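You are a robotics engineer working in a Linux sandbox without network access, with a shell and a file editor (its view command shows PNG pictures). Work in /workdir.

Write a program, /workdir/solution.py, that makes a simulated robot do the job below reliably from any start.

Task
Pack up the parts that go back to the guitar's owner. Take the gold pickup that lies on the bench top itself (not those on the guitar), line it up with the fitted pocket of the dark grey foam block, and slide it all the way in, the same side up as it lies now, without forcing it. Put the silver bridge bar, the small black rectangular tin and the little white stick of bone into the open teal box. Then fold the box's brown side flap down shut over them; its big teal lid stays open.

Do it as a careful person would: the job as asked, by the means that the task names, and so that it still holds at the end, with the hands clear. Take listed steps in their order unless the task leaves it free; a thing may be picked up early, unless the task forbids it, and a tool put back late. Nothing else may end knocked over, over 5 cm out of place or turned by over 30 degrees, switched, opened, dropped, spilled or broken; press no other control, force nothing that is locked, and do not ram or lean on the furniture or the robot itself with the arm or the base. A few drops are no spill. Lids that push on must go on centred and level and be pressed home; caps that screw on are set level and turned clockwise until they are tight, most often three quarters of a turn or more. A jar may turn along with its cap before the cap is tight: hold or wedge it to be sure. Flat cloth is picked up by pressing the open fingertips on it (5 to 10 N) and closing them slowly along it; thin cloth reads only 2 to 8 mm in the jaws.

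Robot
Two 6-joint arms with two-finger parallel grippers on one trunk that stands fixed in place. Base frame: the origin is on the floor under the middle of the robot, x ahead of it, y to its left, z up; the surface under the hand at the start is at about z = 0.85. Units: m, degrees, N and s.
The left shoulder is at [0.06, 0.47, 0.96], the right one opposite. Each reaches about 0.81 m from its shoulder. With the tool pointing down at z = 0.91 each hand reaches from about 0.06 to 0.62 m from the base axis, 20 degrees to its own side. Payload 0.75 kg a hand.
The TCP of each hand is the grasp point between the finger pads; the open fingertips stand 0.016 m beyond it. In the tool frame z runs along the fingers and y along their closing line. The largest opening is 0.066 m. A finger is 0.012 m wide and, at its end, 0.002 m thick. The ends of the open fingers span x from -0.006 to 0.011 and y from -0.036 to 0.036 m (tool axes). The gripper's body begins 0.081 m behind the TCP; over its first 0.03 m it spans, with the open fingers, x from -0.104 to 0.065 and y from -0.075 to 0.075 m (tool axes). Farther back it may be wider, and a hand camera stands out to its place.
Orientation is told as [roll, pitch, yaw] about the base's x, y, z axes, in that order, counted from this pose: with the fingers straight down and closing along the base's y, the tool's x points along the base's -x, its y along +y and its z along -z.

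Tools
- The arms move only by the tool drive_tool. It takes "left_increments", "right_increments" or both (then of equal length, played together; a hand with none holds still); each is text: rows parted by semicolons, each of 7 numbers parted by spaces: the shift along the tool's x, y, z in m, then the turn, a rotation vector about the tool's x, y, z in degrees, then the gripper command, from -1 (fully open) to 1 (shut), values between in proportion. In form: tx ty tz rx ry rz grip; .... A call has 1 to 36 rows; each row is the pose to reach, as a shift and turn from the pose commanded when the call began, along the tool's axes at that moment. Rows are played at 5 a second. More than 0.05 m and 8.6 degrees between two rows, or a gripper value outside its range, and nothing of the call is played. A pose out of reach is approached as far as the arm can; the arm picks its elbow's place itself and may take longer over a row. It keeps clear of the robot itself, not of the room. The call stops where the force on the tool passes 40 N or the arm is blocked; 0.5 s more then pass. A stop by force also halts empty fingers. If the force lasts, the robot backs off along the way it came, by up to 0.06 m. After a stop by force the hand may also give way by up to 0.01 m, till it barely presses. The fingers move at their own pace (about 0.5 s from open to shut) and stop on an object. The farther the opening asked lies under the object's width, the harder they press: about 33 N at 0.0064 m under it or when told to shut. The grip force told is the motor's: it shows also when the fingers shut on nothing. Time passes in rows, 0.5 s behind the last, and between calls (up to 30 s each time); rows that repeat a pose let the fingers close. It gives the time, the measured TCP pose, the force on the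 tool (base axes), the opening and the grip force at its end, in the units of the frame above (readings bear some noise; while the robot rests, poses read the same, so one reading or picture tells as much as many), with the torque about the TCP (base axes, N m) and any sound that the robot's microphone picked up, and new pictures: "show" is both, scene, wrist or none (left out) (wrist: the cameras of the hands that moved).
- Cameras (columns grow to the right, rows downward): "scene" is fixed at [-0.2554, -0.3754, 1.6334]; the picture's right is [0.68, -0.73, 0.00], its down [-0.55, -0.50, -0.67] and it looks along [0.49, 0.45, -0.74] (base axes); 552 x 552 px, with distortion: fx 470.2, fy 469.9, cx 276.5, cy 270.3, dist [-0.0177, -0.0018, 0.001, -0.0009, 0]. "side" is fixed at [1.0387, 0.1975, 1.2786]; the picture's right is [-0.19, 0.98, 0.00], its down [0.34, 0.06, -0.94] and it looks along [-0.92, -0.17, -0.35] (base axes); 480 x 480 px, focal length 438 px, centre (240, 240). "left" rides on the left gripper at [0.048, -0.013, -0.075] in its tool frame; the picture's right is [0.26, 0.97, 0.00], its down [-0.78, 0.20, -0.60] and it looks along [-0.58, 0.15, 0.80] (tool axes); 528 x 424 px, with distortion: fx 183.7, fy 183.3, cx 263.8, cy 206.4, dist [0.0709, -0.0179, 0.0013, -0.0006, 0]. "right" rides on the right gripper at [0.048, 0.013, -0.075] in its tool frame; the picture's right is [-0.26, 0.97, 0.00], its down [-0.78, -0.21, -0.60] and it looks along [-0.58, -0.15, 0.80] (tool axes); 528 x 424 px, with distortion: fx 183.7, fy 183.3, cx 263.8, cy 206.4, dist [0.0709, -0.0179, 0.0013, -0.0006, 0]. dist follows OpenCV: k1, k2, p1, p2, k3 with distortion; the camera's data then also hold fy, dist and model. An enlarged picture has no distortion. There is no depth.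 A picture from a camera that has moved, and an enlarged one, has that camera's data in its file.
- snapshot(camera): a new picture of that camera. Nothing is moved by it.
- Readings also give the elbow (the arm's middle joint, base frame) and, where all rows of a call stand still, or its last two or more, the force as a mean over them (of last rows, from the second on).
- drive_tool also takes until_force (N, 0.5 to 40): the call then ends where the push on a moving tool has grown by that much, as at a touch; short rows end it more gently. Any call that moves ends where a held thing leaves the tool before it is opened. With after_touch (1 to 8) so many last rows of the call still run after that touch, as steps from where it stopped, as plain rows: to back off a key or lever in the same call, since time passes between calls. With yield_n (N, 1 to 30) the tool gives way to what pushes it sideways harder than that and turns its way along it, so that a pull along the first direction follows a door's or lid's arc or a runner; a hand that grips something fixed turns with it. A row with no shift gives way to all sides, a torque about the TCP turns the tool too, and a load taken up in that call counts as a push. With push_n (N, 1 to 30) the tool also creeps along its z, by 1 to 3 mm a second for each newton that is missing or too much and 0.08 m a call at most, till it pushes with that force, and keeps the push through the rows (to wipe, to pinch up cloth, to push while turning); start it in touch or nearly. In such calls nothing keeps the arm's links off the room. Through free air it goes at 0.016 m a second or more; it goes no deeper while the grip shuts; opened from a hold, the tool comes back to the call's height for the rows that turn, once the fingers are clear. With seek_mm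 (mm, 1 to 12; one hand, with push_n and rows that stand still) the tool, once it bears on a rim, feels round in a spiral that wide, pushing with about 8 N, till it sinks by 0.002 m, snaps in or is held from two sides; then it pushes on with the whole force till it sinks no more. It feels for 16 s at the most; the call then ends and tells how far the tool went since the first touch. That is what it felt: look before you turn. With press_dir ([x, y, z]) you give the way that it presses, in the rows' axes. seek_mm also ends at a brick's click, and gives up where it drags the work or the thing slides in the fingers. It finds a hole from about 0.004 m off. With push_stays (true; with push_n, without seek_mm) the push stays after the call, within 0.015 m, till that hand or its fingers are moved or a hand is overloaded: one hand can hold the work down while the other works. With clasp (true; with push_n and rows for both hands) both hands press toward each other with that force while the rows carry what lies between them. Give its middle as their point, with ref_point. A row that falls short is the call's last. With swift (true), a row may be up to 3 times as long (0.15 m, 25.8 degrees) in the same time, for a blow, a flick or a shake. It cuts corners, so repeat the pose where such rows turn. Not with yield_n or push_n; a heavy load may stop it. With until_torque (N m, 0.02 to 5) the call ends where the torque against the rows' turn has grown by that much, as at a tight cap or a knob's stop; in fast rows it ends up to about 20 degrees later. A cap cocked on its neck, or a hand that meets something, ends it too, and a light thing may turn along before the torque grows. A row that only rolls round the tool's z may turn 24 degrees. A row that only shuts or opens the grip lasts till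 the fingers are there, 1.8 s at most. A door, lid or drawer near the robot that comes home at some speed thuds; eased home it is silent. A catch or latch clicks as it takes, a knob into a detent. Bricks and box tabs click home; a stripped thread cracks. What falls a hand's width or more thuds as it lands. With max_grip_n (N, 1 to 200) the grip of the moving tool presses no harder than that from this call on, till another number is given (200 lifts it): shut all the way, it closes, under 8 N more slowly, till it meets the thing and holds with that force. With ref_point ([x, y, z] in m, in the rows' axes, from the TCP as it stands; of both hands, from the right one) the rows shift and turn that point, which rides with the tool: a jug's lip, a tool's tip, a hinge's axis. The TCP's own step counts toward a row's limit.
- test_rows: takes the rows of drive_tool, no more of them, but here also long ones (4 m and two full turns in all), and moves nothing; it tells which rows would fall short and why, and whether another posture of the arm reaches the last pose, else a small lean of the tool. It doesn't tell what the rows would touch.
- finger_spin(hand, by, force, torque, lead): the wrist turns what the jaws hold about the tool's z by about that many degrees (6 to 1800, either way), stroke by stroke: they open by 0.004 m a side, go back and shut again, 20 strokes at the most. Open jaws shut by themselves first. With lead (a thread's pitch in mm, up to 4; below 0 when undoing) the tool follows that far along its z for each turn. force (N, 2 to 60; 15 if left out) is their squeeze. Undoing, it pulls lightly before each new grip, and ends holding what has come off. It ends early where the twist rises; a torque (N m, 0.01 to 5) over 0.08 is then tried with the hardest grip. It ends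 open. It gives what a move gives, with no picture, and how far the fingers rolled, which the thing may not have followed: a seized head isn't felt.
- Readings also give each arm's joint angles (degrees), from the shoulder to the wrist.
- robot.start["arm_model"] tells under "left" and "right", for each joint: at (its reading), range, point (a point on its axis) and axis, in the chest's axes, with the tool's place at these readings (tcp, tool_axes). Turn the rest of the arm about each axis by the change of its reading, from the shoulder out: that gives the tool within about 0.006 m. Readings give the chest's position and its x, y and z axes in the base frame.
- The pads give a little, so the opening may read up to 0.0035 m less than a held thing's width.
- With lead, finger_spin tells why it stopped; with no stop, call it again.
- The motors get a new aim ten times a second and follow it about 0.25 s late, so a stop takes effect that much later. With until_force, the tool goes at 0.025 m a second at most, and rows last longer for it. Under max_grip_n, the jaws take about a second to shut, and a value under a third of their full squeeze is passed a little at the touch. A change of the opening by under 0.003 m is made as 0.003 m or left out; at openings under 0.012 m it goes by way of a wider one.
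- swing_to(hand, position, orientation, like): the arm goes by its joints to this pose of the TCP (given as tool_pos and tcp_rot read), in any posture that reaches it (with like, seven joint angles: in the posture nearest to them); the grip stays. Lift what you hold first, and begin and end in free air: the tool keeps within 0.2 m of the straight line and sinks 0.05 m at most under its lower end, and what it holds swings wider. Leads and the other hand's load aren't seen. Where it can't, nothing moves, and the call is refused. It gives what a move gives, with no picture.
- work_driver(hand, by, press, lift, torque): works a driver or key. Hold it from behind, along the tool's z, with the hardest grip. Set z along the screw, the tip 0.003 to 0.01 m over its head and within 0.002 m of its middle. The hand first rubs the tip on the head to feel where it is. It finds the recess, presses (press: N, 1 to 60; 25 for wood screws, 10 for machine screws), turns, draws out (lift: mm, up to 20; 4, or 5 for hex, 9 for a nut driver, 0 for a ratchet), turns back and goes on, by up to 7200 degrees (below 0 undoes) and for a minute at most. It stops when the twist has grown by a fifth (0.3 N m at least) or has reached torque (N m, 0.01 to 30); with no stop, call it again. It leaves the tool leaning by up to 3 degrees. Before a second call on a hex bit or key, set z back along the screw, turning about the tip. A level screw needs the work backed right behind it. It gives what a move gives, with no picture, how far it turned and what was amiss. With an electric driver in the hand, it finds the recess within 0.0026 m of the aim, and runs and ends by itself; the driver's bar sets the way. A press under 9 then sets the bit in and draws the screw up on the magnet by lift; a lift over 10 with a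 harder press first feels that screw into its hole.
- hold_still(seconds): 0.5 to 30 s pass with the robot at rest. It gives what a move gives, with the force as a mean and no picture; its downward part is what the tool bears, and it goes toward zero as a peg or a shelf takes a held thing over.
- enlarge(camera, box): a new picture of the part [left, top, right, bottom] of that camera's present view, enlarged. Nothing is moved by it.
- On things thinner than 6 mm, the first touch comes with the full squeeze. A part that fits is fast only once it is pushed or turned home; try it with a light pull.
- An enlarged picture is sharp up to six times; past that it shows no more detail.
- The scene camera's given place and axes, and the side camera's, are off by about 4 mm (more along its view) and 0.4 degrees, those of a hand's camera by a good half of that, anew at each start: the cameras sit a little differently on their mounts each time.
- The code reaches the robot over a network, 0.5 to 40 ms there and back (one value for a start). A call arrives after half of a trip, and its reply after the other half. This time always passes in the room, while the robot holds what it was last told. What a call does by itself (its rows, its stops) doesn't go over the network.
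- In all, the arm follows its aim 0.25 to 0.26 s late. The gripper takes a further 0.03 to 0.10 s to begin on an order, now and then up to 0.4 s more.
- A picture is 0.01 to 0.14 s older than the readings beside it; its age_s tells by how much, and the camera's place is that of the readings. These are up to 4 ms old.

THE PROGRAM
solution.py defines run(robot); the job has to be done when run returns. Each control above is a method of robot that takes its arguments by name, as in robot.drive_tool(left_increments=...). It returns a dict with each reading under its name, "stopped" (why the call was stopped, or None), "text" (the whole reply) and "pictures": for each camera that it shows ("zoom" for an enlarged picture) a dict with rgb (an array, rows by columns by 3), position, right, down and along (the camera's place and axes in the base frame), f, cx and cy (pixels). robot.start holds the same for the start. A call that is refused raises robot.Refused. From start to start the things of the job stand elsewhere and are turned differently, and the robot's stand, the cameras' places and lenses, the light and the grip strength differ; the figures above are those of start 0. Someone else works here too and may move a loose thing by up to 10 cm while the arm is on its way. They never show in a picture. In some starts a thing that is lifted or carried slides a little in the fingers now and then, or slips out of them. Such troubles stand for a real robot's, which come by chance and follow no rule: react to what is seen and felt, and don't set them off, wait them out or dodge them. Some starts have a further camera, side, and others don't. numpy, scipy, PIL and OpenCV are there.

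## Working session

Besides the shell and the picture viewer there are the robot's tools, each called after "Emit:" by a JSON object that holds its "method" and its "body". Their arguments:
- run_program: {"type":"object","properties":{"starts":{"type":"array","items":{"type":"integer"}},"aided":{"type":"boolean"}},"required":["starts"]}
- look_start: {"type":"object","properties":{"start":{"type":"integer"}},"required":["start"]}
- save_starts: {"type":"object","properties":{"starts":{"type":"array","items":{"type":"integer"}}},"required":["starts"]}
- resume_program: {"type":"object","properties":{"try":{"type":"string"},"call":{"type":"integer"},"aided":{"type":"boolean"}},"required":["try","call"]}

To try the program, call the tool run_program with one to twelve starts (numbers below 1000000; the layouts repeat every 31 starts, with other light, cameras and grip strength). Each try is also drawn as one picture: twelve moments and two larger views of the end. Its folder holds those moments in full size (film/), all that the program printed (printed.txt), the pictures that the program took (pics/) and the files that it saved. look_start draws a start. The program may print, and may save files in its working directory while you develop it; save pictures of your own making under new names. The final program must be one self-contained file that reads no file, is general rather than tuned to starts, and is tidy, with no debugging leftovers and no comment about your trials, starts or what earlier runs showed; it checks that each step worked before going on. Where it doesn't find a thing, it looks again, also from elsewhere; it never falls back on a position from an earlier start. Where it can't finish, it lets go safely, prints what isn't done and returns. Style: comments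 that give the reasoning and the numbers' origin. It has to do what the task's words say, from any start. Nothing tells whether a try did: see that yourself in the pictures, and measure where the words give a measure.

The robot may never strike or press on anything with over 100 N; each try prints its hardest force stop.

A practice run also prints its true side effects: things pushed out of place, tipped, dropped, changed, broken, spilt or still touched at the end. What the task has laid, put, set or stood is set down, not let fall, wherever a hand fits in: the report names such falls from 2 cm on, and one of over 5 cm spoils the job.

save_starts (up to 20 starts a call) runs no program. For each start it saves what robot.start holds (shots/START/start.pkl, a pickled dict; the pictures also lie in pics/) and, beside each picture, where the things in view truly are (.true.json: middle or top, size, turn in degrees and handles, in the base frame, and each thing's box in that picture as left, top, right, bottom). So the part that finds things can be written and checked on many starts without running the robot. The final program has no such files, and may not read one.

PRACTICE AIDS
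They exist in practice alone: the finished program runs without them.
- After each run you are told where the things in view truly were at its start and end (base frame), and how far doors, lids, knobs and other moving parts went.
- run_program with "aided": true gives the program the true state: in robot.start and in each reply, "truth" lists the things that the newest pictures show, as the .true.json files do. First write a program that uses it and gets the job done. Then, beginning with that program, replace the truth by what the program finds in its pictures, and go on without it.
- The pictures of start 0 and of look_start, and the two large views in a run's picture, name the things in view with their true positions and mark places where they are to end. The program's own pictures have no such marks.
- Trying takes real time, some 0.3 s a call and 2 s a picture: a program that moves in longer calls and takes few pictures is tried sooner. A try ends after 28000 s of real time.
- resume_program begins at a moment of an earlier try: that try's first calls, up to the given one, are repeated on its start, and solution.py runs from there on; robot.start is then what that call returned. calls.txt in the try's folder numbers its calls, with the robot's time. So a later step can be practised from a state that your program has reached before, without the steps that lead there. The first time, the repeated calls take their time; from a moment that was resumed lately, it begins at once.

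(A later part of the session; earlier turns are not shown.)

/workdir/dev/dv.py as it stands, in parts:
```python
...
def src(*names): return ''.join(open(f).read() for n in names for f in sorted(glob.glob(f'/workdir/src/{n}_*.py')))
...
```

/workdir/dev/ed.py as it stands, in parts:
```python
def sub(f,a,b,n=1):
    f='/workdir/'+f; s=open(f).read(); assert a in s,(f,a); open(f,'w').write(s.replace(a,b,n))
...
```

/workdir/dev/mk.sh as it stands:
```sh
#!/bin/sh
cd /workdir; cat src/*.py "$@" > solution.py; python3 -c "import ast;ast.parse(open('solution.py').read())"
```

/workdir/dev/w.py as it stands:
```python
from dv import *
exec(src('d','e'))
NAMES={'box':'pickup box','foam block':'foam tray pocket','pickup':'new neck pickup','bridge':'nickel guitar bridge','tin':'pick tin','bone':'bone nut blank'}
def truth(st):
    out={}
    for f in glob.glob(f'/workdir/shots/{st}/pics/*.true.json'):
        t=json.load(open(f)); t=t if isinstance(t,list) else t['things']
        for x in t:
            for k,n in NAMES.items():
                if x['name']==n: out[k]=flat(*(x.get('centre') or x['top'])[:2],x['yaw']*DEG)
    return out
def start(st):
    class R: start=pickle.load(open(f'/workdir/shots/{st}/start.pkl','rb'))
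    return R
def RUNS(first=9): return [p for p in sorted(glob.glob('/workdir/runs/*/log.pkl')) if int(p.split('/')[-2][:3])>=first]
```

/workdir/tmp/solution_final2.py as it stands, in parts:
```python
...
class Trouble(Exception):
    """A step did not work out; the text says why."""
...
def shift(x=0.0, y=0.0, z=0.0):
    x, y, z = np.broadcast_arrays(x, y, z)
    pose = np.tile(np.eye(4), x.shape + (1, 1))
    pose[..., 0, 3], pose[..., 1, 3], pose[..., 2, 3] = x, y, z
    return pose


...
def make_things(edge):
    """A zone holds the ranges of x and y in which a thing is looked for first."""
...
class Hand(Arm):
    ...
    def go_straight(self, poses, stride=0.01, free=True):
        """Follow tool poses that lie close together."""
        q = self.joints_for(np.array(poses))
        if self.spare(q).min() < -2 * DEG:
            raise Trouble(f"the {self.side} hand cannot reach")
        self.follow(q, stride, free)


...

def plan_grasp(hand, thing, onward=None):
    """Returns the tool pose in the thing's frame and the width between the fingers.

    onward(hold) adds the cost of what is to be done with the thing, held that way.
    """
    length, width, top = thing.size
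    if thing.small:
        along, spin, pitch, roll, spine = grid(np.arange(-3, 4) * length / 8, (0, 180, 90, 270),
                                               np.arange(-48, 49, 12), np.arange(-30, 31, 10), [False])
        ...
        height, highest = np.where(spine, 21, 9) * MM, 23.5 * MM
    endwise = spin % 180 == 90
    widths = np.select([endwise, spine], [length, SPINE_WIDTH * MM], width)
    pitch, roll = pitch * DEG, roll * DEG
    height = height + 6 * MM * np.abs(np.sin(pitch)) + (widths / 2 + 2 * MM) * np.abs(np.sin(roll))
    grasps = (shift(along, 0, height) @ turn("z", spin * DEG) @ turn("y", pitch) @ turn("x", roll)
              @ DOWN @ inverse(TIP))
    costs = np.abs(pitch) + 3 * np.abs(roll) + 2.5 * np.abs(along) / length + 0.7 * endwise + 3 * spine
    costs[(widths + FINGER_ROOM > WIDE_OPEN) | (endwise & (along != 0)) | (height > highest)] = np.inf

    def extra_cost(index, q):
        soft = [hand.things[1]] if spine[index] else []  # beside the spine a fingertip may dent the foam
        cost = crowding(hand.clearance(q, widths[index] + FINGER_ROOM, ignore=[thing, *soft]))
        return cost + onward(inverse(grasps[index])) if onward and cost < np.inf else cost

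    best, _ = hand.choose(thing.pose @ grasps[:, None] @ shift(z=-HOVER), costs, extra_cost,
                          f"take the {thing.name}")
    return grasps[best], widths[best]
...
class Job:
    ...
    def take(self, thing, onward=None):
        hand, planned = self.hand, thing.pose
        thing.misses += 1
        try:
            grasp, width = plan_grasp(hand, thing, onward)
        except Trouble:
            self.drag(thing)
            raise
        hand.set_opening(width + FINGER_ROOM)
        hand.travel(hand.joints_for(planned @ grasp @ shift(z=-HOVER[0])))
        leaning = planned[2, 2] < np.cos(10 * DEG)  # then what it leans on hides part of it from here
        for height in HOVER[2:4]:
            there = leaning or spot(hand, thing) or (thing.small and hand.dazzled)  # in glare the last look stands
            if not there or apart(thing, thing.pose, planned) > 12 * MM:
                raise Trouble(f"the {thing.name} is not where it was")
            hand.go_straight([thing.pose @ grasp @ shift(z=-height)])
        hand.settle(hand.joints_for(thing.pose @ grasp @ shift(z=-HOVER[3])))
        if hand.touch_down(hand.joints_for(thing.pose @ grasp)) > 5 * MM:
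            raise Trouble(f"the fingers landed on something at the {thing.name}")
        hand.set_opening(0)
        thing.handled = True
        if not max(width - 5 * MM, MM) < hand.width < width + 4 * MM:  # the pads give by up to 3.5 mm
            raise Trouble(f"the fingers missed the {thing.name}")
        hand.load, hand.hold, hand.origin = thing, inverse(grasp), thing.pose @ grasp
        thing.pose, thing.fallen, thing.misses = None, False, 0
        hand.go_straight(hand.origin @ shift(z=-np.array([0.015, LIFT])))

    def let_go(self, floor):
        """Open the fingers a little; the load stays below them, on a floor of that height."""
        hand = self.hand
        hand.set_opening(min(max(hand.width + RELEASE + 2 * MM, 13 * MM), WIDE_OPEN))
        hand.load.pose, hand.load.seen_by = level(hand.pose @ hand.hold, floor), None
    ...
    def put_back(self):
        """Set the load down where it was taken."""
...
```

```bash
cd /workdir && cat > dev/roll1.py <<'E'
from w import *
code=src('f','g')
exec(code)
def variant(limit):
    g=dict(globals())
    c=src('f')
    if limit: c=c.replace("| (height > highest)] = np.inf","| (height > highest) | ((widths+2*MM)*np.abs(np.sin(roll)) > %s*min(top,10*MM))] = np.inf"%limit)
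    exec(c,g); return g['plan_grasp']
V={l:variant(l) for l in (0,0.6)}
for st in range(31):
    R=start(st); T=truth(st)
    things=make_things(0.2)
    for t in things: t.pose=T.get(t.name)
    h=Hand(R,'right',things); h.calibrated=True
    for t in things: t.seen_by=h
    things[2].pose=None
    out=[]
    for p in things[3:]:
        if p.pose is None: out.append('none'); continue
        s=p.name[:3]+':'
        for l,f in V.items():
            try:
                g,w=f(h,p)
                roll=np.degrees(np.arcsin(g[2,1])); pitch=np.degrees(np.arcsin(g[2,0]))
                s+=f' [r{abs(roll):2.0f} p{abs(pitch):2.0f} a{(g@TIP)[0,3]*1000:3.0f} w{w*1000:2.0f}]'
            except Trouble: s+=' [      DRAG       ]'
        out.append(s); p.pose=None
    print(st,' | '.join(out),flush=True)
E
cd dev && OMP_NUM_THREADS=1 timeout 560 python3 roll1.py
```

```text
0 bri: [r 0 p 0 a  0 w12] [r 0 p 0 a  0 w12] | tin: [r 0 p 0 a  0 w30] [r 0 p 0 a  0 w30] | bon: [r 0 p 0 a  0 w 5] [r 0 p 0 a  0 w 5]
1 bri: [r 0 p 0 a  0 w12] [r 0 p 0 a  0 w12] | tin: [r 0 p 0 a  0 w30] [r 0 p 0 a  0 w30] | bon: [r 0 p 0 a  0 w 5] [r 0 p 0 a  0 w 5]
2 bri: [r 0 p 0 a  0 w12] [r 0 p 0 a  0 w12] | tin: [r 0 p 0 a  0 w30] [r 0 p 0 a  0 w30] | bon: [r 0 p 0 a  0 w 5] [r 0 p 0 a  0 w 5]
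3 bri: [r 0 p 0 a  0 w12] [r 0 p 0 a  0 w12] | tin: [r 0 p 0 a  0 w30] [r 0 p 0 a  0 w30] | bon: [r 0 p 0 a  0 w 5] [r 0 p 0 a  0 w 5]
4 bri: [r 0 p 0 a  0 w12] [r 0 p 0 a  0 w12] | tin: [r 0 p 0 a  0 w30] [r 0 p 0 a  0 w30] | bon: [r 0 p 0 a  0 w 5] [r 0 p 0 a  0 w 5]
5 bri: [r 0 p24 a  0 w12] [r 0 p24 a  0 w12] | tin: [r10 p 0 a  0 w30] [r10 p 0 a  0 w30] | bon: [r 0 p 0 a  0 w 5] [r 0 p 0 a  0 w 5]
6 bri: [r 0 p 0 a  0 w12] [r 0 p 0 a  0 w12] | tin: [r 0 p 0 a  0 w30] [r 0 p 0 a  0 w30] | bon: [r 0 p 0 a  0 w 5] [r 0 p 0 a  0 w 5]
7 bri: [r 0 p 0 a  0 w12] [r 0 p 0 a  0 w12] | tin: [r 0 p36 a  0 w44] [r 0 p36 a  0 w44] | bon: [r 0 p 0 a  0 w 5] [r 0 p 0 a  0 w 5]
8 bri: [r 0 p 0 a  0 w12] [r 0 p 0 a  0 w12] | tin: [r 0 p 0 a  0 w30] [r 0 p 0 a  0 w30] | bon: [r 0 p24 a  0 w 5] [r 0 p24 a  0 w 5]
9 bri: [r30 p 0 a  0 w12] [r 8 p36 a 32 w12] | tin: [r 0 p12 a  0 w30] [r 0 p12 a  0 w30] | bon: [r 0 p 0 a  0 w 5] [r 0 p 0 a  0 w 5]
10 bri: [r 0 p 0 a  0 w12] [r 0 p 0 a  0 w12] | tin: [r 0 p 0 a  0 w30] [r 0 p 0 a  0 w30] | bon: [r 0 p 0 a  0 w 5] [r 0 p 0 a  0 w 5]
11 bri: [r 0 p 0 a  0 w12] [r 0 p 0 a  0 w12] | tin: [r 0 p12 a  0 w30] [r 0 p12 a  0 w30] | bon: [r 0 p 0 a  0 w 5] [r 0 p 0 a  0 w 5]
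12 bri: [r 0 p 0 a  0 w12] [r 0 p 0 a  0 w12] | tin: [r 0 p24 a  0 w30] [r 0 p24 a  0 w30] | bon: [r 0 p 0 a  0 w 5] [r 0 p 0 a  0 w 5]
13 bri: [r 0 p12 a-21 w12] [r 0 p12 a-21 w12] | tin: [r 0 p 0 a  0 w30] [r 0 p 0 a  0 w30] | bon: [r 0 p 0 a  0 w 5] [r 0 p 0 a  0 w 5]
14 bri: [r 0 p 0 a  0 w12] [r 0 p 0 a  0 w12] | tin: [r 0 p 0 a  0 w30] [r 0 p 0 a  0 w30] | bon: [r 0 p 0 a  0 w 5] [r 0 p 0 a  0 w 5]
15 bri: [r 9 p24 a  0 w12] [r 9 p24 a  0 w12] | tin: [r 0 p 0 a  0 w30] [r 0 p 0 a  0 w30] | bon: [r 0 p 0 a  0 w 5] [r 0 p 0 a  0 w 5]
16 bri: [r 0 p 0 a  0 w12] [r 0 p 0 a  0 w12] | tin: [r 0 p 0 a  0 w30] [r 0 p 0 a  0 w30] | bon: [r 0 p 0 a  0 w 5] [r 0 p 0 a  0 w 5]
17 bri: [r 0 p 0 a  0 w12] [r 0 p 0 a  0 w12] | tin: [r 0 p 0 a  0 w30] [r 0 p 0 a  0 w30] | bon: [r 0 p 0 a  0 w 5] [r 0 p 0 a  0 w 5]
18 bri: [r 0 p 0 a  0 w12] [r 0 p 0 a  0 w12] | tin: [r 0 p 0 a  0 w30] [r 0 p 0 a  0 w30] | bon: [r 0 p 0 a  0 w 5] [r 0 p 0 a  0 w 5]
19 bri: [r 0 p12 a  0 w12] [r 0 p12 a  0 w12] | tin: [r 0 p 0 a  0 w30] [r 0 p 0 a  0 w30] | bon: [r 0 p 0 a  0 w 5] [r 0 p 0 a  0 w 5]
20 bri: [r 0 p 0 a  0 w12] [r 0 p 0 a  0 w12] | tin: [r 0 p 0 a  0 w30] [r 0 p 0 a  0 w30] | bon: [r 0 p 0 a  0 w 5] [r 0 p 0 a  0 w 5]
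21 bri: [r 0 p12 a  0 w12] [r 0 p12 a  0 w12] | tin: [r 0 p 0 a  0 w30] [r 0 p 0 a  0 w30] | bon: [r 0 p 0 a  0 w 5] [r 0 p 0 a  0 w 5]
22 bri: [r 0 p 0 a  0 w12] [r 0 p 0 a  0 w12] | tin: [r 0 p 0 a  0 w30] [r 0 p 0 a  0 w30] | bon: [r 0 p 0 a  0 w 5] [r 0 p 0 a  0 w 5]
23 bri: [r 0 p24 a  0 w12] [r 0 p24 a  0 w12] | tin: [r 0 p 0 a  0 w30] [r 0 p 0 a  0 w30] | bon: [r 0 p 0 a  0 w 5] [r 0 p 0 a  0 w 5]
24 bri: [r 0 p 0 a  0 w12] [r 0 p 0 a  0 w12] | tin: [r20 p 0 a  0 w30] [r 0 p24 a  0 w44] | bon: [r 0 p 0 a  0 w 5] [r 0 p 0 a  0 w 5]
25 bri: [r 0 p 0 a  0 w12] [r 0 p 0 a  0 w12] | tin: [r 0 p 0 a  0 w30] [r 0 p 0 a  0 w30] | bon: [r 0 p 0 a  0 w 5] [r 0 p 0 a  0 w 5]
26 bri: [r 0 p36 a  0 w12] [r 0 p36 a  0 w12] | tin: [r 0 p36 a  0 w44] [r 0 p36 a  0 w44] | bon: [r 0 p 0 a  0 w 5] [r 0 p 0 a  0 w 5]
27 bri: [r 0 p24 a  0 w12] [r 0 p24 a  0 w12] | tin: [r 0 p 0 a  0 w30] [r 0 p 0 a  0 w30] | bon: [r 0 p 0 a  0 w 5] [r 0 p 0 a  0 w 5]
28 bri: [r 0 p 0 a  0 w12] [r 0 p 0 a  0 w12] | tin: [r 0 p24 a  0 w30] [r 0 p24 a  0 w30] | bon: [r 0 p 0 a  0 w 5] [r 0 p 0 a  0 w 5]
29 bri: [r 0 p 0 a  0 w12] [r 0 p 0 a  0 w12] | tin: [r10 p12 a  0 w30] [r10 p12 a  0 w30] | bon: [r 0 p 0 a  0 w 5] [r 0 p 0 a  0 w 5]
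30 bri: [r 0 p 0 a  0 w12] [r 0 p 0 a  0 w12] | tin: [r 0 p 0 a  0 w30] [r 0 p 0 a  0 w30] | bon: [r 0 p24 a  0 w43] [r 0 p24 a  0 w43]
```

```bash
cd /workdir && ls runs | tail -12 && ls runs/046*164* && grep -n "" runs/046*164*/calls.txt | sed -n 1,5p | cut -c1-300; wc -l runs/046*164*/calls.txt; cat runs/046*164*/printed.txt | head -30
```

```text
046_start162
046_start163
046_start164
046_start165
046_start166
046_start167
046_start168
047_start161
047_start164
047_start167
048_start164
049_start164
calls.txt
film
film.png
pics
printed.txt
solution.py
1:1 4.3 s drive_tool
2:2 4.3 s enlarge
3:3 9.9 s drive_tool
4:4 9.9 s enlarge
5:5 11.3 s enlarge
597 runs/046_start164/calls.txt
Trouble: the right arm was stopped (stopped in row 7 (right hand): the held thing left the tool; the commanded pose is now the measured one).
Trouble: the right hand has no room to touch the bridge.
Trouble: the right hand has no room to touch the bridge.
Trouble: the right hand has no room to touch the bridge.
Trouble: the right hand has no room to touch the bridge.
Trouble: the right hand has no room to touch the bridge.
Trouble: the right hand has no room to touch the bridge.
Trouble: the right hand has no room to touch the bridge.
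Trouble: the right hand has no room to touch the bridge.
Trouble: the right hand has no room to touch the bridge.
Trouble: the bone is not to be seen.
Trouble: the bone is not to be seen.
Trouble: the bone is not to be seen.
Trouble: the bone is not to be seen.
Trouble: the bone is not to be seen.
Trouble: the bone is not to be seen.
Trouble: the bone is not to be seen.
Trouble: the bone is not to be seen.
Trouble: the bone is not to be seen.
Trouble: the bone is not to be seen.
Trouble: the right hand has no room to touch the bridge.
Trouble: the right hand has no room to touch the bridge.
Trouble: the bone is not to be seen.
Trouble: the bone is not to be seen.
Not done: the bridge is not seen in the box; the bone is not seen in the box; the flap is not shut.
```

```bash
cd /workdir && for r in 048 049; do echo == $r; cat runs/${r}_start164/printed.txt | cut -c1-260 | head -20; tail -15 runs/${r}_start164/solution.py | cut -c1-200; done; cat dev/hook.py; cat dev/s2.sh; grep -n "" runs/046_start164/calls.txt | sed -n 135,175p | cut -d: -f2 | tr '\n' ';'
```

```text
== 048
scene [('nickel guitar bridge', [0.324, -0.22, 0.884], -166.0), ('pick tin', [0.434, -0.188, 0.854], -166.0), ('bone nut blank', [0.411, -0.253, 0.854], -121.0)]
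side [('nickel guitar bridge', [0.324, -0.22, 0.884], -166.0), ('pick tin', [0.434, -0.188, 0.854], -166.0), ('bone nut blank', [0.411, -0.253, 0.854], -121.0)]
right [('nickel guitar bridge', [0.324, -0.22, 0.884], -166.0), ('pick tin', [0.434, -0.188, 0.854], -166.0), ('bone nut blank', [0.411, -0.253, 0.854], -121.0)]
{'stopped': None, 'time': 188.9, 'right_tool_pos': [0.334, -0.2272, 0.9074], 'right_tcp_rot': [32.7, 1.8, 10.0], 'right_contact_force': [0.1, 1.5, -10.5], 'right_ft_torque': [0.11, -0.27, -0.25], 'right_width': 0.0058, 'right_grasp_force': 30.7, 'right_joint a
def run(robot):
    for cam in ("scene","side","right"):
        try: r=robot.snapshot(camera=cam)
        except Exception as e: continue
        print(cam,[(x['name'],x.get('centre') or x.get('top'),x.get('yaw')) for x in r.get('truth') or [] if x['name'] in('nickel guitar bridge','bone nut blank','pick tin')])
    print({k:v for k,v in robot.start.items() if k.startswith('right_') or k in('stopped','time')})
== 049
scene [('nickel guitar bridge', [0.346, -0.13, 0.857], -165.0), ('pick tin', [0.434, -0.188, 0.854], -166.0), ('bone nut blank', [0.583, -0.356, 0.855], 156.0)]
side [('nickel guitar bridge', [0.346, -0.13, 0.857], -165.0), ('pick tin', [0.434, -0.188, 0.854], -166.0), ('bone nut blank', [0.583, -0.356, 0.855], 156.0)]
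right [('nickel guitar bridge', [0.346, -0.13, 0.857], -165.0), ('pick tin', [0.434, -0.188, 0.854], -166.0), ('bone nut blank', [0.583, -0.356, 0.855], 156.0)]
{'stopped': 'stopped in row 7 (right hand): the held thing left the tool; the commanded pose is now the measured one', 'time': 193.9, 'right_tool_pos': [0.3994, -0.2832, 1.0042], 'right_tcp_rot': [34.3, 1.1, 11.3], 'right_contact_force': [0.7, 0.7, 0.6], 'righ
def run(robot):
    for cam in ("scene","side","right"):
        try: r=robot.snapshot(camera=cam)
        except Exception as e: continue
        print(cam,[(x['name'],x.get('centre') or x.get('top'),x.get('yaw')) for x in r.get('truth') or [] if x['name'] in('nickel guitar bridge','bone nut blank','pick tin')])
    print({k:v for k,v in robot.start.items() if k.startswith('right_') or k in('stopped','time')})


# ---- dev hooks
import pickle, traceback, time
np.set_printoptions(suppress=True, linewidth=200, precision=1)
NAMES={'box':'pickup box','foam block':'foam tray pocket','pickup':'new neck pickup','bridge':'nickel guitar bridge','tin':'pick tin','bone':'bone nut blank'}
LOG=[]; TRUTH={}; RAW={}; STATE={'tag':'','t':0}
def note_truth(r):
    for x in r.get('truth') or []:
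        if x['name'] in('box flap','box lid','pick tin lid'):
            if abs(RAW.get(x['name'],x['now'])-x['now'])>1: print('   truth',x['name'],x['now'])
            RAW[x['name']]=x['now']
        if x['name']=='new neck pickup': RAW['pu']=(x['foot_top_z'],x['tilt'])
        if x['name']=='foam tray pocket': RAW['fz']=(x.get('top') or x.get('centre'))[2]
        for k,n in NAMES.items():
            if x['name']==n:
                T=flat(*(x.get('centre') or x['top'])[:2],x['yaw']*DEG)
                if k in TRUTH and np.linalg.norm((T-TRUTH[k])[:2,3])>.0025: print('   truth moved',k,(T-TRUTH[k])[:2,3]/MM,'yaw',round((yaw_of(T)-yaw_of(TRUTH[k]))/DEG),x.get('foot_top_z'),x.get('tilt'))
                TRUTH[k]=T
class Tap:
    def __init__(s,robot): s.Refused=robot.Refused; s.r=robot; s.start=robot.start; note_truth(robot.start)
    def enlarge(s,**k):
        r=s.r.enlarge(**k); note_truth(r); STATE['pic']=r['pictures']['zoom']; STATE['n']=STATE.get('n',0)+1; return r
    def drive_tool(s,**k):
        r=s.r.drive_tool(**k); STATE['t']=r['time']; STATE['last']=r
        if r['stopped']: print('   STOPPED',r['stopped'])
        return r
    def __getattr__(s,n): return getattr(s.r,n)
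_zoom=Camera.zoom
def zoom(self,points):
    v=_zoom(self,points); p=STATE['pic']
    v.rec=dict(tag=STATE['tag'],cam=self.name,jpg=cv2.imencode('.png',p['rgb'])[1],f=p['f'],cx=p['cx'],cy=p['cy'],pose=v.pose.copy(),truth=dict(TRUTH),fits=[],free=None,t=STATE['t']); LOG.append(v)
    if len(LOG)>4: LOG[-5].image=None
    return v
Camera.zoom=zoom
def dump():
    for v in LOG: v.rec['free']=np.packbits(v.free)
    pickle.dump(MOVES,open('moves.pkl','wb')); LOG[0].rec['edge']=STATE['edge']
    pickle.dump([v.rec for v in LOG],open('log.pkl','wb'))
def err(name,pose):
    if name not in TRUTH: return ''
    d=as_step(inverse(TRUTH[name])@pose); y=d[5]/DEG
    if name not in('box','foam block'): y=(yaw_of(pose)-yaw_of(TRUTH[name]))/DEG; y=(y+90)%180-90
    return f'err {(pose-TRUTH[name])[:3,3]/MM} yaw {y:.1f}'
_spot=spot
def spot(hand,thing,radius=.03):
    STATE['tag']='spot '+thing.name; g=thing.pose; seen=thing.seen_by is hand; f=_spot(hand,thing,radius); r=LOG[-1].rec; r.update(seen=seen,handled=thing.handled,guess=g,radius=radius,motors=hand.motors.copy(),mount=hand.mount.copy(),offset=hand.offset.copy(),width=hand.width,calibrated=hand.calibrated,load=hand.load and hand.load.name)
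    if f: r['fits'].append((thing.name,f.pose,f.support))
    print(f'  [{len(LOG)-1}] t{STATE["t"]:.0f} {hand.side[0]} spot {thing.name}',f'{f.support:.2f}{" tipped" if f.shape in thing.tipped else ""} d{(f.pose-g)[:3,3]/MM} {err(thing.name,f.pose)}' if f else 'NONE'); return f
def wrap(cls,name,after):
    f=getattr(cls,name)
    def g(self,*a,**k):
        STATE['tag']=name; r=f(self,*a,**k); after(self,r,*a,**k); return r
    setattr(cls,name,g)
wrap(Hand,'sight_fingers',lambda s,r:print('  fingers',s.side,r.pose[:3,3]/MM,round(r.support,2)))
wrap(Arm,'calibrate',lambda s,r:print('  calib',r[0]/DEG,'worst %.1f'%r[2]))
_sl=sight_load
def sight_load(hand):
    STATE['tag']='load'; g=hand.pose@hand.hold
    try: p=_sl(hand)
    finally: LOG[-1].rec.update(held=g,tool=hand.pose)
    rel=inverse(hand.things[1].pose)@p; s=[f.support for f in FITS[-20:] if f.pose is p][0]; LOG[-1].rec['fits'].append(('pickup',p,s))
    e=Rotation.from_matrix(rel[:3,:3]).as_euler('xyz',degrees=True); h=inverse(TIP@DOWN)@hand.hold
    print(f'  [{len(LOG)-1}] load {s:.2f} hold',h[:3,3]/MM,Rotation.from_matrix(h[:3,:3]).as_euler('xyz',degrees=True),'in foam',rel[:3,3]/MM,e,RAW.get('pu'),RAW.get('fz')); return p
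FITS=[]
wrap(Sighting,'__init__',lambda s,r,*a,**k:(FITS.append(s),FITS.__delitem__(slice(0,-40))))
_is=is_seated
def is_seated(hand,pickup,foam):
    STATE['tag']='seated'; r=_is(hand,pickup,foam); f=FITS[-1]; LOG[-1].rec['fits'].append(('pickup',f.pose,f.support)); LOG[-1].rec['foam']=foam
    print(f'  [{len(LOG)-1}] seated {r} {f.support:.2f} h {height_in_pocket(f.pose,foam)/MM:.1f}',RAW.get('pu')); return r
MOVES=[]
wrap(Arm,'play',lambda s,r,c:MOVES.append(dict(side=s.side,commands=np.array(c),motors=s.motors.copy(),slack=s.slack.copy(),droop=s.lags[:,0].copy(),band=s.lags[:,1].copy(),load=s.load and s.load.name,z=s.pose[2,3],F=STATE['last'][s.side+'_contact_force'],t=STATE['t'])))
wrap(Arm,'touch_down',lambda s,r,q:print('  touch miss',s.miss(q)/MM,'F',STATE['last'][s.side+'_contact_force']))
wrap(Arm,'set_opening',lambda s,r,o:o or print(f'  grip {s.width/MM:.1f}'))
def after_follow(s,r,path,stride=0,free=True):
    if not free and stride!=.005: print('  contact move miss',s.miss(path[-1])/MM,'F',STATE['last'][s.side+'_contact_force'])
wrap(Arm,'follow',after_follow)

_sweep=sweep
def sweep(thing,things,zone,look,hand=None):
    STATE['tag']='sweep '+thing.name; p=_sweep(thing,things,zone,look,hand); r=LOG[-1].rec; r.update(handled=thing.handled,zone=zone,calibrated=hand and hand.calibrated)
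    if p is not None: r['fits'].append((thing.name,p,0))
    print(f'  [{len(LOG)-1}] sweep {r["cam"]} {thing.name}',err(thing.name,p) if p is not None else 'NONE'); return p
_fa=flap_angle
def flap_angle(hand,box):
    STATE['tag']='flap'; g=box.pose
    try: a=_fa(hand,box); print(f'  [{len(LOG)-1}] flap',a and round(a/DEG,1),RAW.get('box flap'),'box',err('box',box.pose)); return a
    finally: LOG[-1].rec.update(guess=g,flap=RAW.get('box flap'))
_persist=Job.persist
def persist(self,step,*a,**k):
    print('==',step.__name__,[x.name for x in a if hasattr(x,'name')],'t',STATE['t'],'cpu %.0f'%time.process_time()); r=_persist(self,step,*a,**k)
    if not r: print('== FAILED')
    return r
Job.persist=persist
def run(robot):
    job=Job(Tap(robot))
    STATE['edge']=job.box.zone[0,0]+.01
    try: print('UNDONE',job.run(),RAW,'t',STATE['t'])
    except Exception: traceback.print_exc(file=__import__('sys').stdout)
    finally: dump(); print((' '*70+'\n')*36)
#!/bin/sh
for d in /workdir/runs/$1_*; do echo "#### $d"; grep -E "Trouble|STOPPED|FAILED|Traceback|Error|NONE|worst ([4-9]|[0-9][0-9])|truth box lid|truth pick|seated False" $d/printed.txt | grep -v "^Trouble: the .* was stopped" | cut -c1-${2:-110} | head -${3:-20}; done
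135 267.4 s drive_tool;136 268.7 s drive_tool;137 270.1 s drive_tool;138 271.4 s drive_tool;139 273.1 s drive_tool;140 274.6 s drive_tool;141 275.8 s drive_tool;142 277.8 s drive_tool;143 284.0 s drive_tool;144 288.4 s drive_tool;145 288.4 s enlarge;146 290.8 s drive_tool;147 292.7 s drive_tool;148 294.0 s drive_tool;149 295.1 s drive_tool;150 297.7 s drive_tool;151 298.6 s drive_tool;152 298.6 s enlarge;153 300.5 s drive_tool;154 302.0 s drive_tool;155 304.1 s drive_tool;156 305.5 s drive_tool;157 306.8 s drive_tool;158 308.1 s drive_tool;159 309.4 s drive_tool;160 311.4 s drive_tool;161 313.1 s drive_tool;162 315.2 s drive_tool;163 316.4 s drive_tool;164 323.6 s drive_tool;165 327.9 s drive_tool;166 327.9 s enlarge;167 331.1 s drive_tool;168 331.1 s enlarge;169 336.5 s drive_tool;170 336.5 s enlarge;171 337.0 s enlarge;172 347.0 s drive_tool;173 350.9 s drive_tool;174 350.9 s enlarge;175 351.6 s enlarge;
```

```bash
cd /workdir && cat dev/ed.py && cd dev && python3 - <<'E'
from ed import *
sub(F,"""    costs[(widths + FINGER_ROOM > WIDE_OPEN) | (endwise & (along != 0)) | (height > highest)] = np.inf
""","""    # Rolled sideways, one fingertip stands higher than the other; it still has to catch the flank well.
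    lopsided = (widths + 2 * MM) * np.abs(np.sin(roll)) > 0.6 * min(top, 10 * MM)
    costs[(widths + FINGER_ROOM > WIDE_OPEN) | (endwise & (along != 0)) | (height > highest) | lopsided] = np.inf
""")
sub(H,"""        if not max(width - 5 * MM, MM) < hand.width < width + 4 * MM:  # the pads give by up to 3.5 mm
            raise Trouble(f"the fingers missed the {thing.name}")
""","""        narrowest = max(width - 5 * MM, MM)  # the pads give by up to 3.5 mm
        if not narrowest < hand.width < width + 4 * MM:
            raise Trouble(f"the fingers missed the {thing.name}")
""")
sub(H,"""        hand.go_straight(hand.origin @ shift(z=-np.array([0.015, LIFT])))

""","""        hand.go_straight(hand.origin @ shift(z=-np.array([0.015, LIFT])))
        if hand.width < narrowest:  # it has rolled, and the fingers could squeeze it out
            self.put_back()
            raise Trouble(f"the {thing.name} hung by an edge only")

""")
E
cd /workdir && dev/mk.sh dev/hook.py && awk 'length>118' src/*.py; grep -h "grip " runs/04[3-7]_*/printed.txt | awk '{printf "%d\n",$2}' | sort -n | uniq -c | tr '\n' ';'
```

```text
def sub(f,a,b,n=1):
    f='/workdir/'+f; s=open(f).read(); assert a in s,(f,a); open(f,'w').write(s.replace(a,b,n))
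def cut(f,a,b,new):
    """replace from a up to (not including) b; b=None: to the end"""
    f='/workdir/'+f; s=open(f).read(); i=s.index(a); j=len(s) if b is None else s.index(b,i+1); open(f,'w').write(s[:i]+new+s[j:])
A,B,C,D,E,F,G,H=['src/'+n+'.py' for n in 'a_head b_arm c_view d_things e_hand f_plan g_eyes h_job'.split()]
     19 0;      5 4;      1 10;      3 11;      6 30;      5 36;
```

Emit:
{"method": "run_program", "body": {"starts": [3109,3140,3171,3124,3155], "aided": true}}

```text
start 3109: the program ran to its end; ended at 1223 s after 631 calls; force stops 0; side effects: none; picture: runs/050_start3109/film.png
truly, at the start (base frame, m): new neck pickup middle [0.332, 0.492, 0.865], turned 155.0 degrees; foam tray pocket top [0.351, 0.154, 0.854], turned -115.0 degrees; nickel guitar bridge middle [0.32, -0.202, 0.857], turned -166.0 degrees; pickup box top [0.282, -0.062, 0.853], turned -160.0 degrees; pick tin middle [0.434, -0.188, 0.854], turned -166.0 degrees; bone nut blank middle [0.411, -0.253, 0.854], turned -121.0 degrees; box flap middle [0.359, -0.033, 0.932], turned to 126.0 degrees (shut 0.0, open 170.0); box lid middle [0.316, -0.158, 0.974], turned to 118.2 degrees (shut 0.0, open 175.0); pickup box middle [0.282, -0.062, 0.878], turned -160.0 degrees; foam tray middle [0.355, 0.153, 0.862], turned -115.0 degrees; pick tin lid middle [0.434, -0.187, 0.86], turned to -0.0 degrees (shut 0.0, open 120.0); guitar pick middle [0.496, -0.2, 0.851], turned -80.0 degrees; guitar pick middle [0.496, -0.271, 0.851], turned 40.0 degrees; gold control knob middle [0.502, -0.015, 0.857], turned -90.0 degrees; gold control knob middle [0.498, 0.222, 0.857], turned -90.0 degrees; gold control knob middle [0.52, 0.26, 0.857], turned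 -90.0 degrees
truly, at the end (base frame, m): new neck pickup middle [0.342, 0.151, 0.869], turned 65.0 degrees; foam tray pocket top [0.343, 0.151, 0.854], turned -115.0 degrees; nickel guitar bridge middle [0.316, -0.054, 0.86], turned 144.0 degrees; pickup box top [0.282, -0.063, 0.853], turned -160.0 degrees; pick tin middle [0.514, -0.149, 0.854], turned -163.0 degrees; bone nut blank middle [0.264, -0.063, 0.857], turned -160.0 degrees; box flap middle [0.314, -0.05, 0.907], turned to -0.0 degrees (shut 0.0, open 170.0); felt oil dauber middle [0.51, 0.48, 0.877], turned -55.0 degrees; box lid middle [0.317, -0.159, 0.974], turned to 118.5 degrees (shut 0.0, open 175.0); soldering block middle [0.52, -0.435, 0.859], turned -90.0 degrees; felt polishing block middle [0.525, 0.565, 0.864], turned -114.0 degrees; brass wool tip cleaner middle [0.55, -0.62, 0.863], turned -90.0 degrees; oil pad tin middle [0.53, 0.66, 0.856], turned -90.0 degrees; guitar pick middle [0.496, -0.271, 0.851], turned 40.0 degrees; gold control knob middle [0.535, 0.33, 0.857], turned -90.0 degrees; foam tray middle [0.347, 0.151, 0.862], turned -115.0 degrees
truly, parts that move: box flap turns from 0 (shut) to 170 (open) degrees: 126 at the start, -0 to 126 on the way, -0 at the end; box lid turns from 0 (shut) to 175 (open) degrees: 118.2 at the start, 118.2 to 118.5 on the way, 118.5 at the end; pick tin lid turns from 0 (shut) to 120 (open) degrees: -0 at the start, -0 to -0 on the way, -0 at the end; neck tone pot shaft turns from 0 (shut) to 300 (open) degrees: 95 at the start, 95 to 95 on the way, 95 at the end; bridge tone pot shaft turns from 0 (shut) to 300 (open) degrees: 205 at the start, 205 to 205 on the way, 205 at the end; vibrato arm turns from 0 (shut) to 130 (open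) degrees: 0 at the start, 0 to 0 on the way, 0 at the end

start 3140: the program ran to its end; ended at 381 s after 194 calls; force stops 0; side effects: none; picture: runs/050_start3140/film.png
truly, at the start (base frame, m): new neck pickup middle [0.332, 0.492, 0.865], turned 155.0 degrees; foam tray pocket top [0.351, 0.154, 0.854], turned -115.0 degrees; nickel guitar bridge middle [0.32, -0.202, 0.857], turned -166.0 degrees; pickup box top [0.282, -0.062, 0.853], turned -160.0 degrees; pick tin middle [0.434, -0.188, 0.854], turned -166.0 degrees; bone nut blank middle [0.411, -0.253, 0.854], turned -121.0 degrees; box flap middle [0.359, -0.033, 0.932], turned to 126.0 degrees (shut 0.0, open 170.0); box lid middle [0.316, -0.158, 0.974], turned to 118.2 degrees (shut 0.0, open 175.0); foam tray middle [0.355, 0.153, 0.862], turned -115.0 degrees; pickup box middle [0.282, -0.062, 0.878], turned -160.0 degrees; pick tin lid middle [0.434, -0.187, 0.86], turned to -0.0 degrees (shut 0.0, open 120.0); guitar pick middle [0.496, -0.2, 0.851], turned -80.0 degrees; guitar pick middle [0.496, -0.271, 0.851], turned 40.0 degrees; gold control knob middle [0.502, -0.015, 0.857], turned -90.0 degrees; gold control knob middle [0.498, 0.222, 0.857], turned -90.0 degrees; gold control knob middle [0.52, 0.26, 0.857], turned -90.0 degrees
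truly, at the end (base frame, m): new neck pickup middle [0.343, 0.151, 0.869], turned 65.0 degrees; foam tray pocket top [0.343, 0.152, 0.854], turned -115.0 degrees; nickel guitar bridge middle [0.313, -0.053, 0.86], turned 147.0 degrees; pickup box top [0.282, -0.06, 0.853], turned -160.0 degrees; pick tin middle [0.291, -0.088, 0.857], turned 20.0 degrees; bone nut blank middle [0.27, -0.041, 0.864], turned -158.0 degrees; box flap middle [0.314, -0.048, 0.907], turned to -0.0 degrees (shut 0.0, open 170.0); felt oil dauber middle [0.51, 0.48, 0.877], turned -55.0 degrees; box lid middle [0.318, -0.156, 0.974], turned to 118.5 degrees (shut 0.0, open 175.0); soldering block middle [0.52, -0.435, 0.859], turned -90.0 degrees; felt polishing block middle [0.525, 0.565, 0.864], turned -114.0 degrees; brass wool tip cleaner middle [0.55, -0.62, 0.863], turned -90.0 degrees; oil pad tin middle [0.53, 0.66, 0.856], turned -90.0 degrees; guitar pick middle [0.496, -0.271, 0.851], turned 40.0 degrees; gold control knob middle [0.535, 0.33, 0.857], turned -90.0 degrees; foam tray middle [0.347, 0.152, 0.862], turned -115.0 degrees
truly, parts that move: box flap turns from 0 (shut) to 170 (open) degrees: 126 at the start, -0 to 126.1 on the way, -0 at the end; box lid turns from 0 (shut) to 175 (open) degrees: 118.2 at the start, 118.2 to 118.5 on the way, 118.5 at the end; pick tin lid turns from 0 (shut) to 120 (open) degrees: -0 at the start, -0 to -0 on the way, -0 at the end; neck tone pot shaft turns from 0 (shut) to 300 (open) degrees: 95 at the start, 95 to 95 on the way, 95 at the end; bridge tone pot shaft turns from 0 (shut) to 300 (open) degrees: 205 at the start, 205 to 205 on the way, 205 at the end; vibrato arm turns from 0 (shut) to 130 (open) degrees: 0 at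 the start, 0 to 0 on the way, 0 at the end

start 3171: the program ran to its end; ended at 375 s after 194 calls; force stops 0; side effects: none; picture: runs/050_start3171/film.png
truly, at the start (base frame, m): new neck pickup middle [0.332, 0.492, 0.865], turned 155.0 degrees; foam tray pocket top [0.351, 0.154, 0.854], turned -115.0 degrees; nickel guitar bridge middle [0.32, -0.202, 0.857], turned -166.0 degrees; pickup box top [0.282, -0.062, 0.853], turned -160.0 degrees; pick tin middle [0.434, -0.188, 0.854], turned -166.0 degrees; bone nut blank middle [0.411, -0.254, 0.854], turned -121.0 degrees; box flap middle [0.359, -0.034, 0.932], turned to 126.0 degrees (shut 0.0, open 170.0); box lid middle [0.316, -0.158, 0.974], turned to 118.2 degrees (shut 0.0, open 175.0); foam tray middle [0.355, 0.153, 0.862], turned -115.0 degrees; pickup box middle [0.282, -0.062, 0.878], turned -160.0 degrees; pick tin lid middle [0.434, -0.188, 0.86], turned to -0.0 degrees (shut 0.0, open 120.0); guitar pick middle [0.496, -0.2, 0.851], turned -80.0 degrees; guitar pick middle [0.496, -0.271, 0.851], turned 40.0 degrees; gold control knob middle [0.502, -0.015, 0.857], turned -90.0 degrees; gold control knob middle [0.498, 0.222, 0.857], turned -90.0 degrees; gold control knob middle [0.52, 0.26, 0.857], turned -90.0 degrees
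truly, at the end (base frame, m): new neck pickup middle [0.349, 0.163, 0.869], turned 65.0 degrees; foam tray pocket top [0.349, 0.162, 0.854], turned -115.0 degrees; nickel guitar bridge middle [0.315, -0.061, 0.86], turned 117.0 degrees; pickup box top [0.282, -0.061, 0.853], turned -160.0 degrees; pick tin middle [0.28, -0.092, 0.857], turned 18.0 degrees; bone nut blank middle [0.269, -0.053, 0.857], turned -160.0 degrees; box flap middle [0.314, -0.049, 0.907], turned to -0.0 degrees (shut 0.0, open 170.0); felt oil dauber middle [0.51, 0.48, 0.877], turned -55.0 degrees; box lid middle [0.317, -0.158, 0.974], turned to 118.4 degrees (shut 0.0, open 175.0); soldering block middle [0.52, -0.435, 0.859], turned -90.0 degrees; felt polishing block middle [0.525, 0.565, 0.864], turned -114.0 degrees; brass wool tip cleaner middle [0.55, -0.62, 0.863], turned -90.0 degrees; oil pad tin middle [0.53, 0.66, 0.856], turned -90.0 degrees; guitar pick middle [0.496, -0.271, 0.851], turned 40.0 degrees; gold control knob middle [0.535, 0.33, 0.857], turned -90.0 degrees; foam tray middle [0.352, 0.161, 0.862], turned -115.0 degrees
truly, parts that move: box flap turns from 0 (shut) to 170 (open) degrees: 126 at the start, -0 to 126.1 on the way, -0 at the end; box lid turns from 0 (shut) to 175 (open) degrees: 118.2 at the start, 118.2 to 118.4 on the way, 118.4 at the end; pick tin lid turns from 0 (shut) to 120 (open) degrees: -0 at the start, -0 to -0 on the way, -0 at the end; neck tone pot shaft turns from 0 (shut) to 300 (open) degrees: 95 at the start, 95 to 95 on the way, 95 at the end; bridge tone pot shaft turns from 0 (shut) to 300 (open) degrees: 205 at the start, 205 to 205 on the way, 205 at the end; meter key slides from 0 (shut) to 2 (open) mm: -0 at the start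, -0 to -0 on the way, -0 at the end; vibrato arm turns from 0 (shut) to 130 (open) degrees: 0 at the start, 0 to 0 on the way, 0 at the end

start 3124: the program ran to its end; ended at 333 s after 179 calls; force stops 0; side effects: none; picture: runs/050_start3124/film.png
truly, at the start (base frame, m): new neck pickup middle [0.261, 0.3, 0.865], turned 169.0 degrees; foam tray pocket top [0.278, 0.168, 0.854], turned -37.0 degrees; nickel guitar bridge middle [0.349, -0.266, 0.857], turned -57.0 degrees; pickup box top [0.349, -0.037, 0.853], turned 101.0 degrees; pick tin middle [0.433, -0.164, 0.854], turned 6.0 degrees; bone nut blank middle [0.269, -0.304, 0.854], turned 127.0 degrees; box flap middle [0.366, -0.118, 0.932], turned to 126.0 degrees (shut 0.0, open 170.0); box lid middle [0.249, -0.057, 0.974], turned to 118.2 degrees (shut 0.0, open 175.0); foam tray middle [0.279, 0.171, 0.862], turned -37.0 degrees; pick tin lid middle [0.433, -0.165, 0.86], turned to -0.0 degrees (shut 0.0, open 120.0); pickup box middle [0.349, -0.037, 0.878], turned 101.0 degrees; guitar pick middle [0.496, -0.25, 0.851], turned -80.0 degrees; gold control knob middle [0.502, -0.065, 0.857], turned -90.0 degrees; gold control knob middle [0.498, 0.172, 0.857], turned -90.0 degrees; guitar pick middle [0.496, -0.321, 0.851], turned 40.0 degrees; gold control knob middle [0.52, 0.21, 0.857], turned -90.0 degrees
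truly, at the end (base frame, m): new neck pickup middle [0.269, 0.167, 0.869], turned 143.0 degrees; foam tray pocket top [0.269, 0.168, 0.854], turned -37.0 degrees; nickel guitar bridge middle [0.353, -0.004, 0.86], turned 12.0 degrees; pickup box top [0.349, -0.033, 0.853], turned 102.0 degrees; pick tin middle [0.37, -0.041, 0.857], turned -139.0 degrees; bone nut blank middle [0.315, -0.046, 0.857], turned 102.0 degrees; box flap middle [0.357, -0.066, 0.907], turned to -0.0 degrees (shut 0.0, open 170.0); felt oil dauber middle [0.51, 0.43, 0.877], turned -55.0 degrees; soldering block middle [0.52, -0.485, 0.859], turned -90.0 degrees; felt polishing block middle [0.525, 0.515, 0.864], turned -114.0 degrees; guitar pick middle [0.496, -0.321, 0.851], turned 40.0 degrees; oil pad tin middle [0.53, 0.61, 0.856], turned -90.0 degrees; foam tray middle [0.27, 0.171, 0.862], turned -37.0 degrees; brass wool tip cleaner middle [0.55, -0.67, 0.863], turned -90.0 degrees; guitar pick middle [0.496, -0.25, 0.851], turned -80.0 degrees; guitar pick middle [0.592, -0.379, 0.853], turned 110.0 degrees
truly, parts that move: box flap turns from 0 (shut) to 170 (open) degrees: 126 at the start, -0 to 126 on the way, -0 at the end; box lid turns from 0 (shut) to 175 (open) degrees: 118.2 at the start, 118.2 to 118.3 on the way, 118.3 at the end; pick tin lid turns from 0 (shut) to 120 (open) degrees: -0 at the start, -0 to -0 on the way, -0 at the end; vibrato arm turns from 0 (shut) to 130 (open) degrees: 0 at the start, 0 to 0 on the way, 0 at the end; vibrato rocker turns from -2 (shut) to 12 (open) degrees: -0 at the start, -0 to -0 on the way, -0 at the end

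start 3155: the program ran to its end; ended at 330 s after 182 calls; force stops 0; side effects: none; picture: runs/050_start3155/film.png
truly, at the start (base frame, m): new neck pickup middle [0.261, 0.3, 0.865], turned 169.0 degrees; foam tray pocket top [0.278, 0.168, 0.854], turned -37.0 degrees; nickel guitar bridge middle [0.349, -0.266, 0.857], turned -57.0 degrees; pickup box top [0.349, -0.037, 0.853], turned 101.0 degrees; pick tin middle [0.433, -0.164, 0.854], turned 6.0 degrees; bone nut blank middle [0.269, -0.304, 0.854], turned 127.0 degrees; box flap middle [0.366, -0.118, 0.932], turned to 126.0 degrees (shut 0.0, open 170.0); box lid middle [0.249, -0.057, 0.974], turned to 118.2 degrees (shut 0.0, open 175.0); foam tray middle [0.279, 0.171, 0.862], turned -37.0 degrees; pickup box middle [0.349, -0.037, 0.878], turned 101.0 degrees; pick tin lid middle [0.433, -0.165, 0.86], turned to -0.0 degrees (shut 0.0, open 120.0); guitar pick middle [0.496, -0.25, 0.851], turned -80.0 degrees; gold control knob middle [0.502, -0.065, 0.857], turned -90.0 degrees; gold control knob middle [0.498, 0.172, 0.857], turned -90.0 degrees; guitar pick middle [0.496, -0.321, 0.851], turned 40.0 degrees; gold control knob middle [0.52, 0.21, 0.857], turned -90.0 degrees
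truly, at the end (base frame, m): new neck pickup middle [0.278, 0.159, 0.869], turned 143.0 degrees; foam tray pocket top [0.278, 0.161, 0.854], turned -37.0 degrees; nickel guitar bridge middle [0.35, -0.008, 0.86], turned 11.0 degrees; pickup box top [0.351, -0.035, 0.853], turned 101.0 degrees; pick tin middle [0.382, -0.05, 0.857], turned -109.0 degrees; bone nut blank middle [0.342, -0.049, 0.857], turned 104.0 degrees; box flap middle [0.358, -0.068, 0.907], turned to -0.0 degrees (shut 0.0, open 170.0); felt oil dauber middle [0.51, 0.43, 0.877], turned -55.0 degrees; soldering block middle [0.52, -0.485, 0.859], turned -90.0 degrees; felt polishing block middle [0.525, 0.515, 0.864], turned -114.0 degrees; guitar pick middle [0.496, -0.321, 0.851], turned 40.0 degrees; oil pad tin middle [0.53, 0.61, 0.856], turned -90.0 degrees; foam tray middle [0.279, 0.164, 0.862], turned -37.0 degrees; brass wool tip cleaner middle [0.55, -0.67, 0.863], turned -90.0 degrees; guitar pick middle [0.496, -0.25, 0.851], turned -80.0 degrees; gold control knob middle [0.535, 0.28, 0.857], turned -90.0 degrees
truly, parts that move: box flap turns from 0 (shut) to 170 (open) degrees: 126 at the start, -0 to 126.1 on the way, -0 at the end; box lid turns from 0 (shut) to 175 (open) degrees: 118.2 at the start, 118.2 to 118.4 on the way, 118.4 at the end; pick tin lid turns from 0 (shut) to 120 (open) degrees: -0 at the start, -0 to -0 on the way, -0 at the end; neck tone pot shaft turns from 0 (shut) to 300 (open) degrees: 95 at the start, 95 to 95 on the way, 95 at the end; vibrato arm turns from 0 (shut) to 130 (open) degrees: 0 at the start, 0 to 0 on the way, 0 at the end; vibrato rocker turns from -2 (shut) to 12 (open) degrees: -0 at the start, -0 to -0 on the way, -0 at the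 end
```

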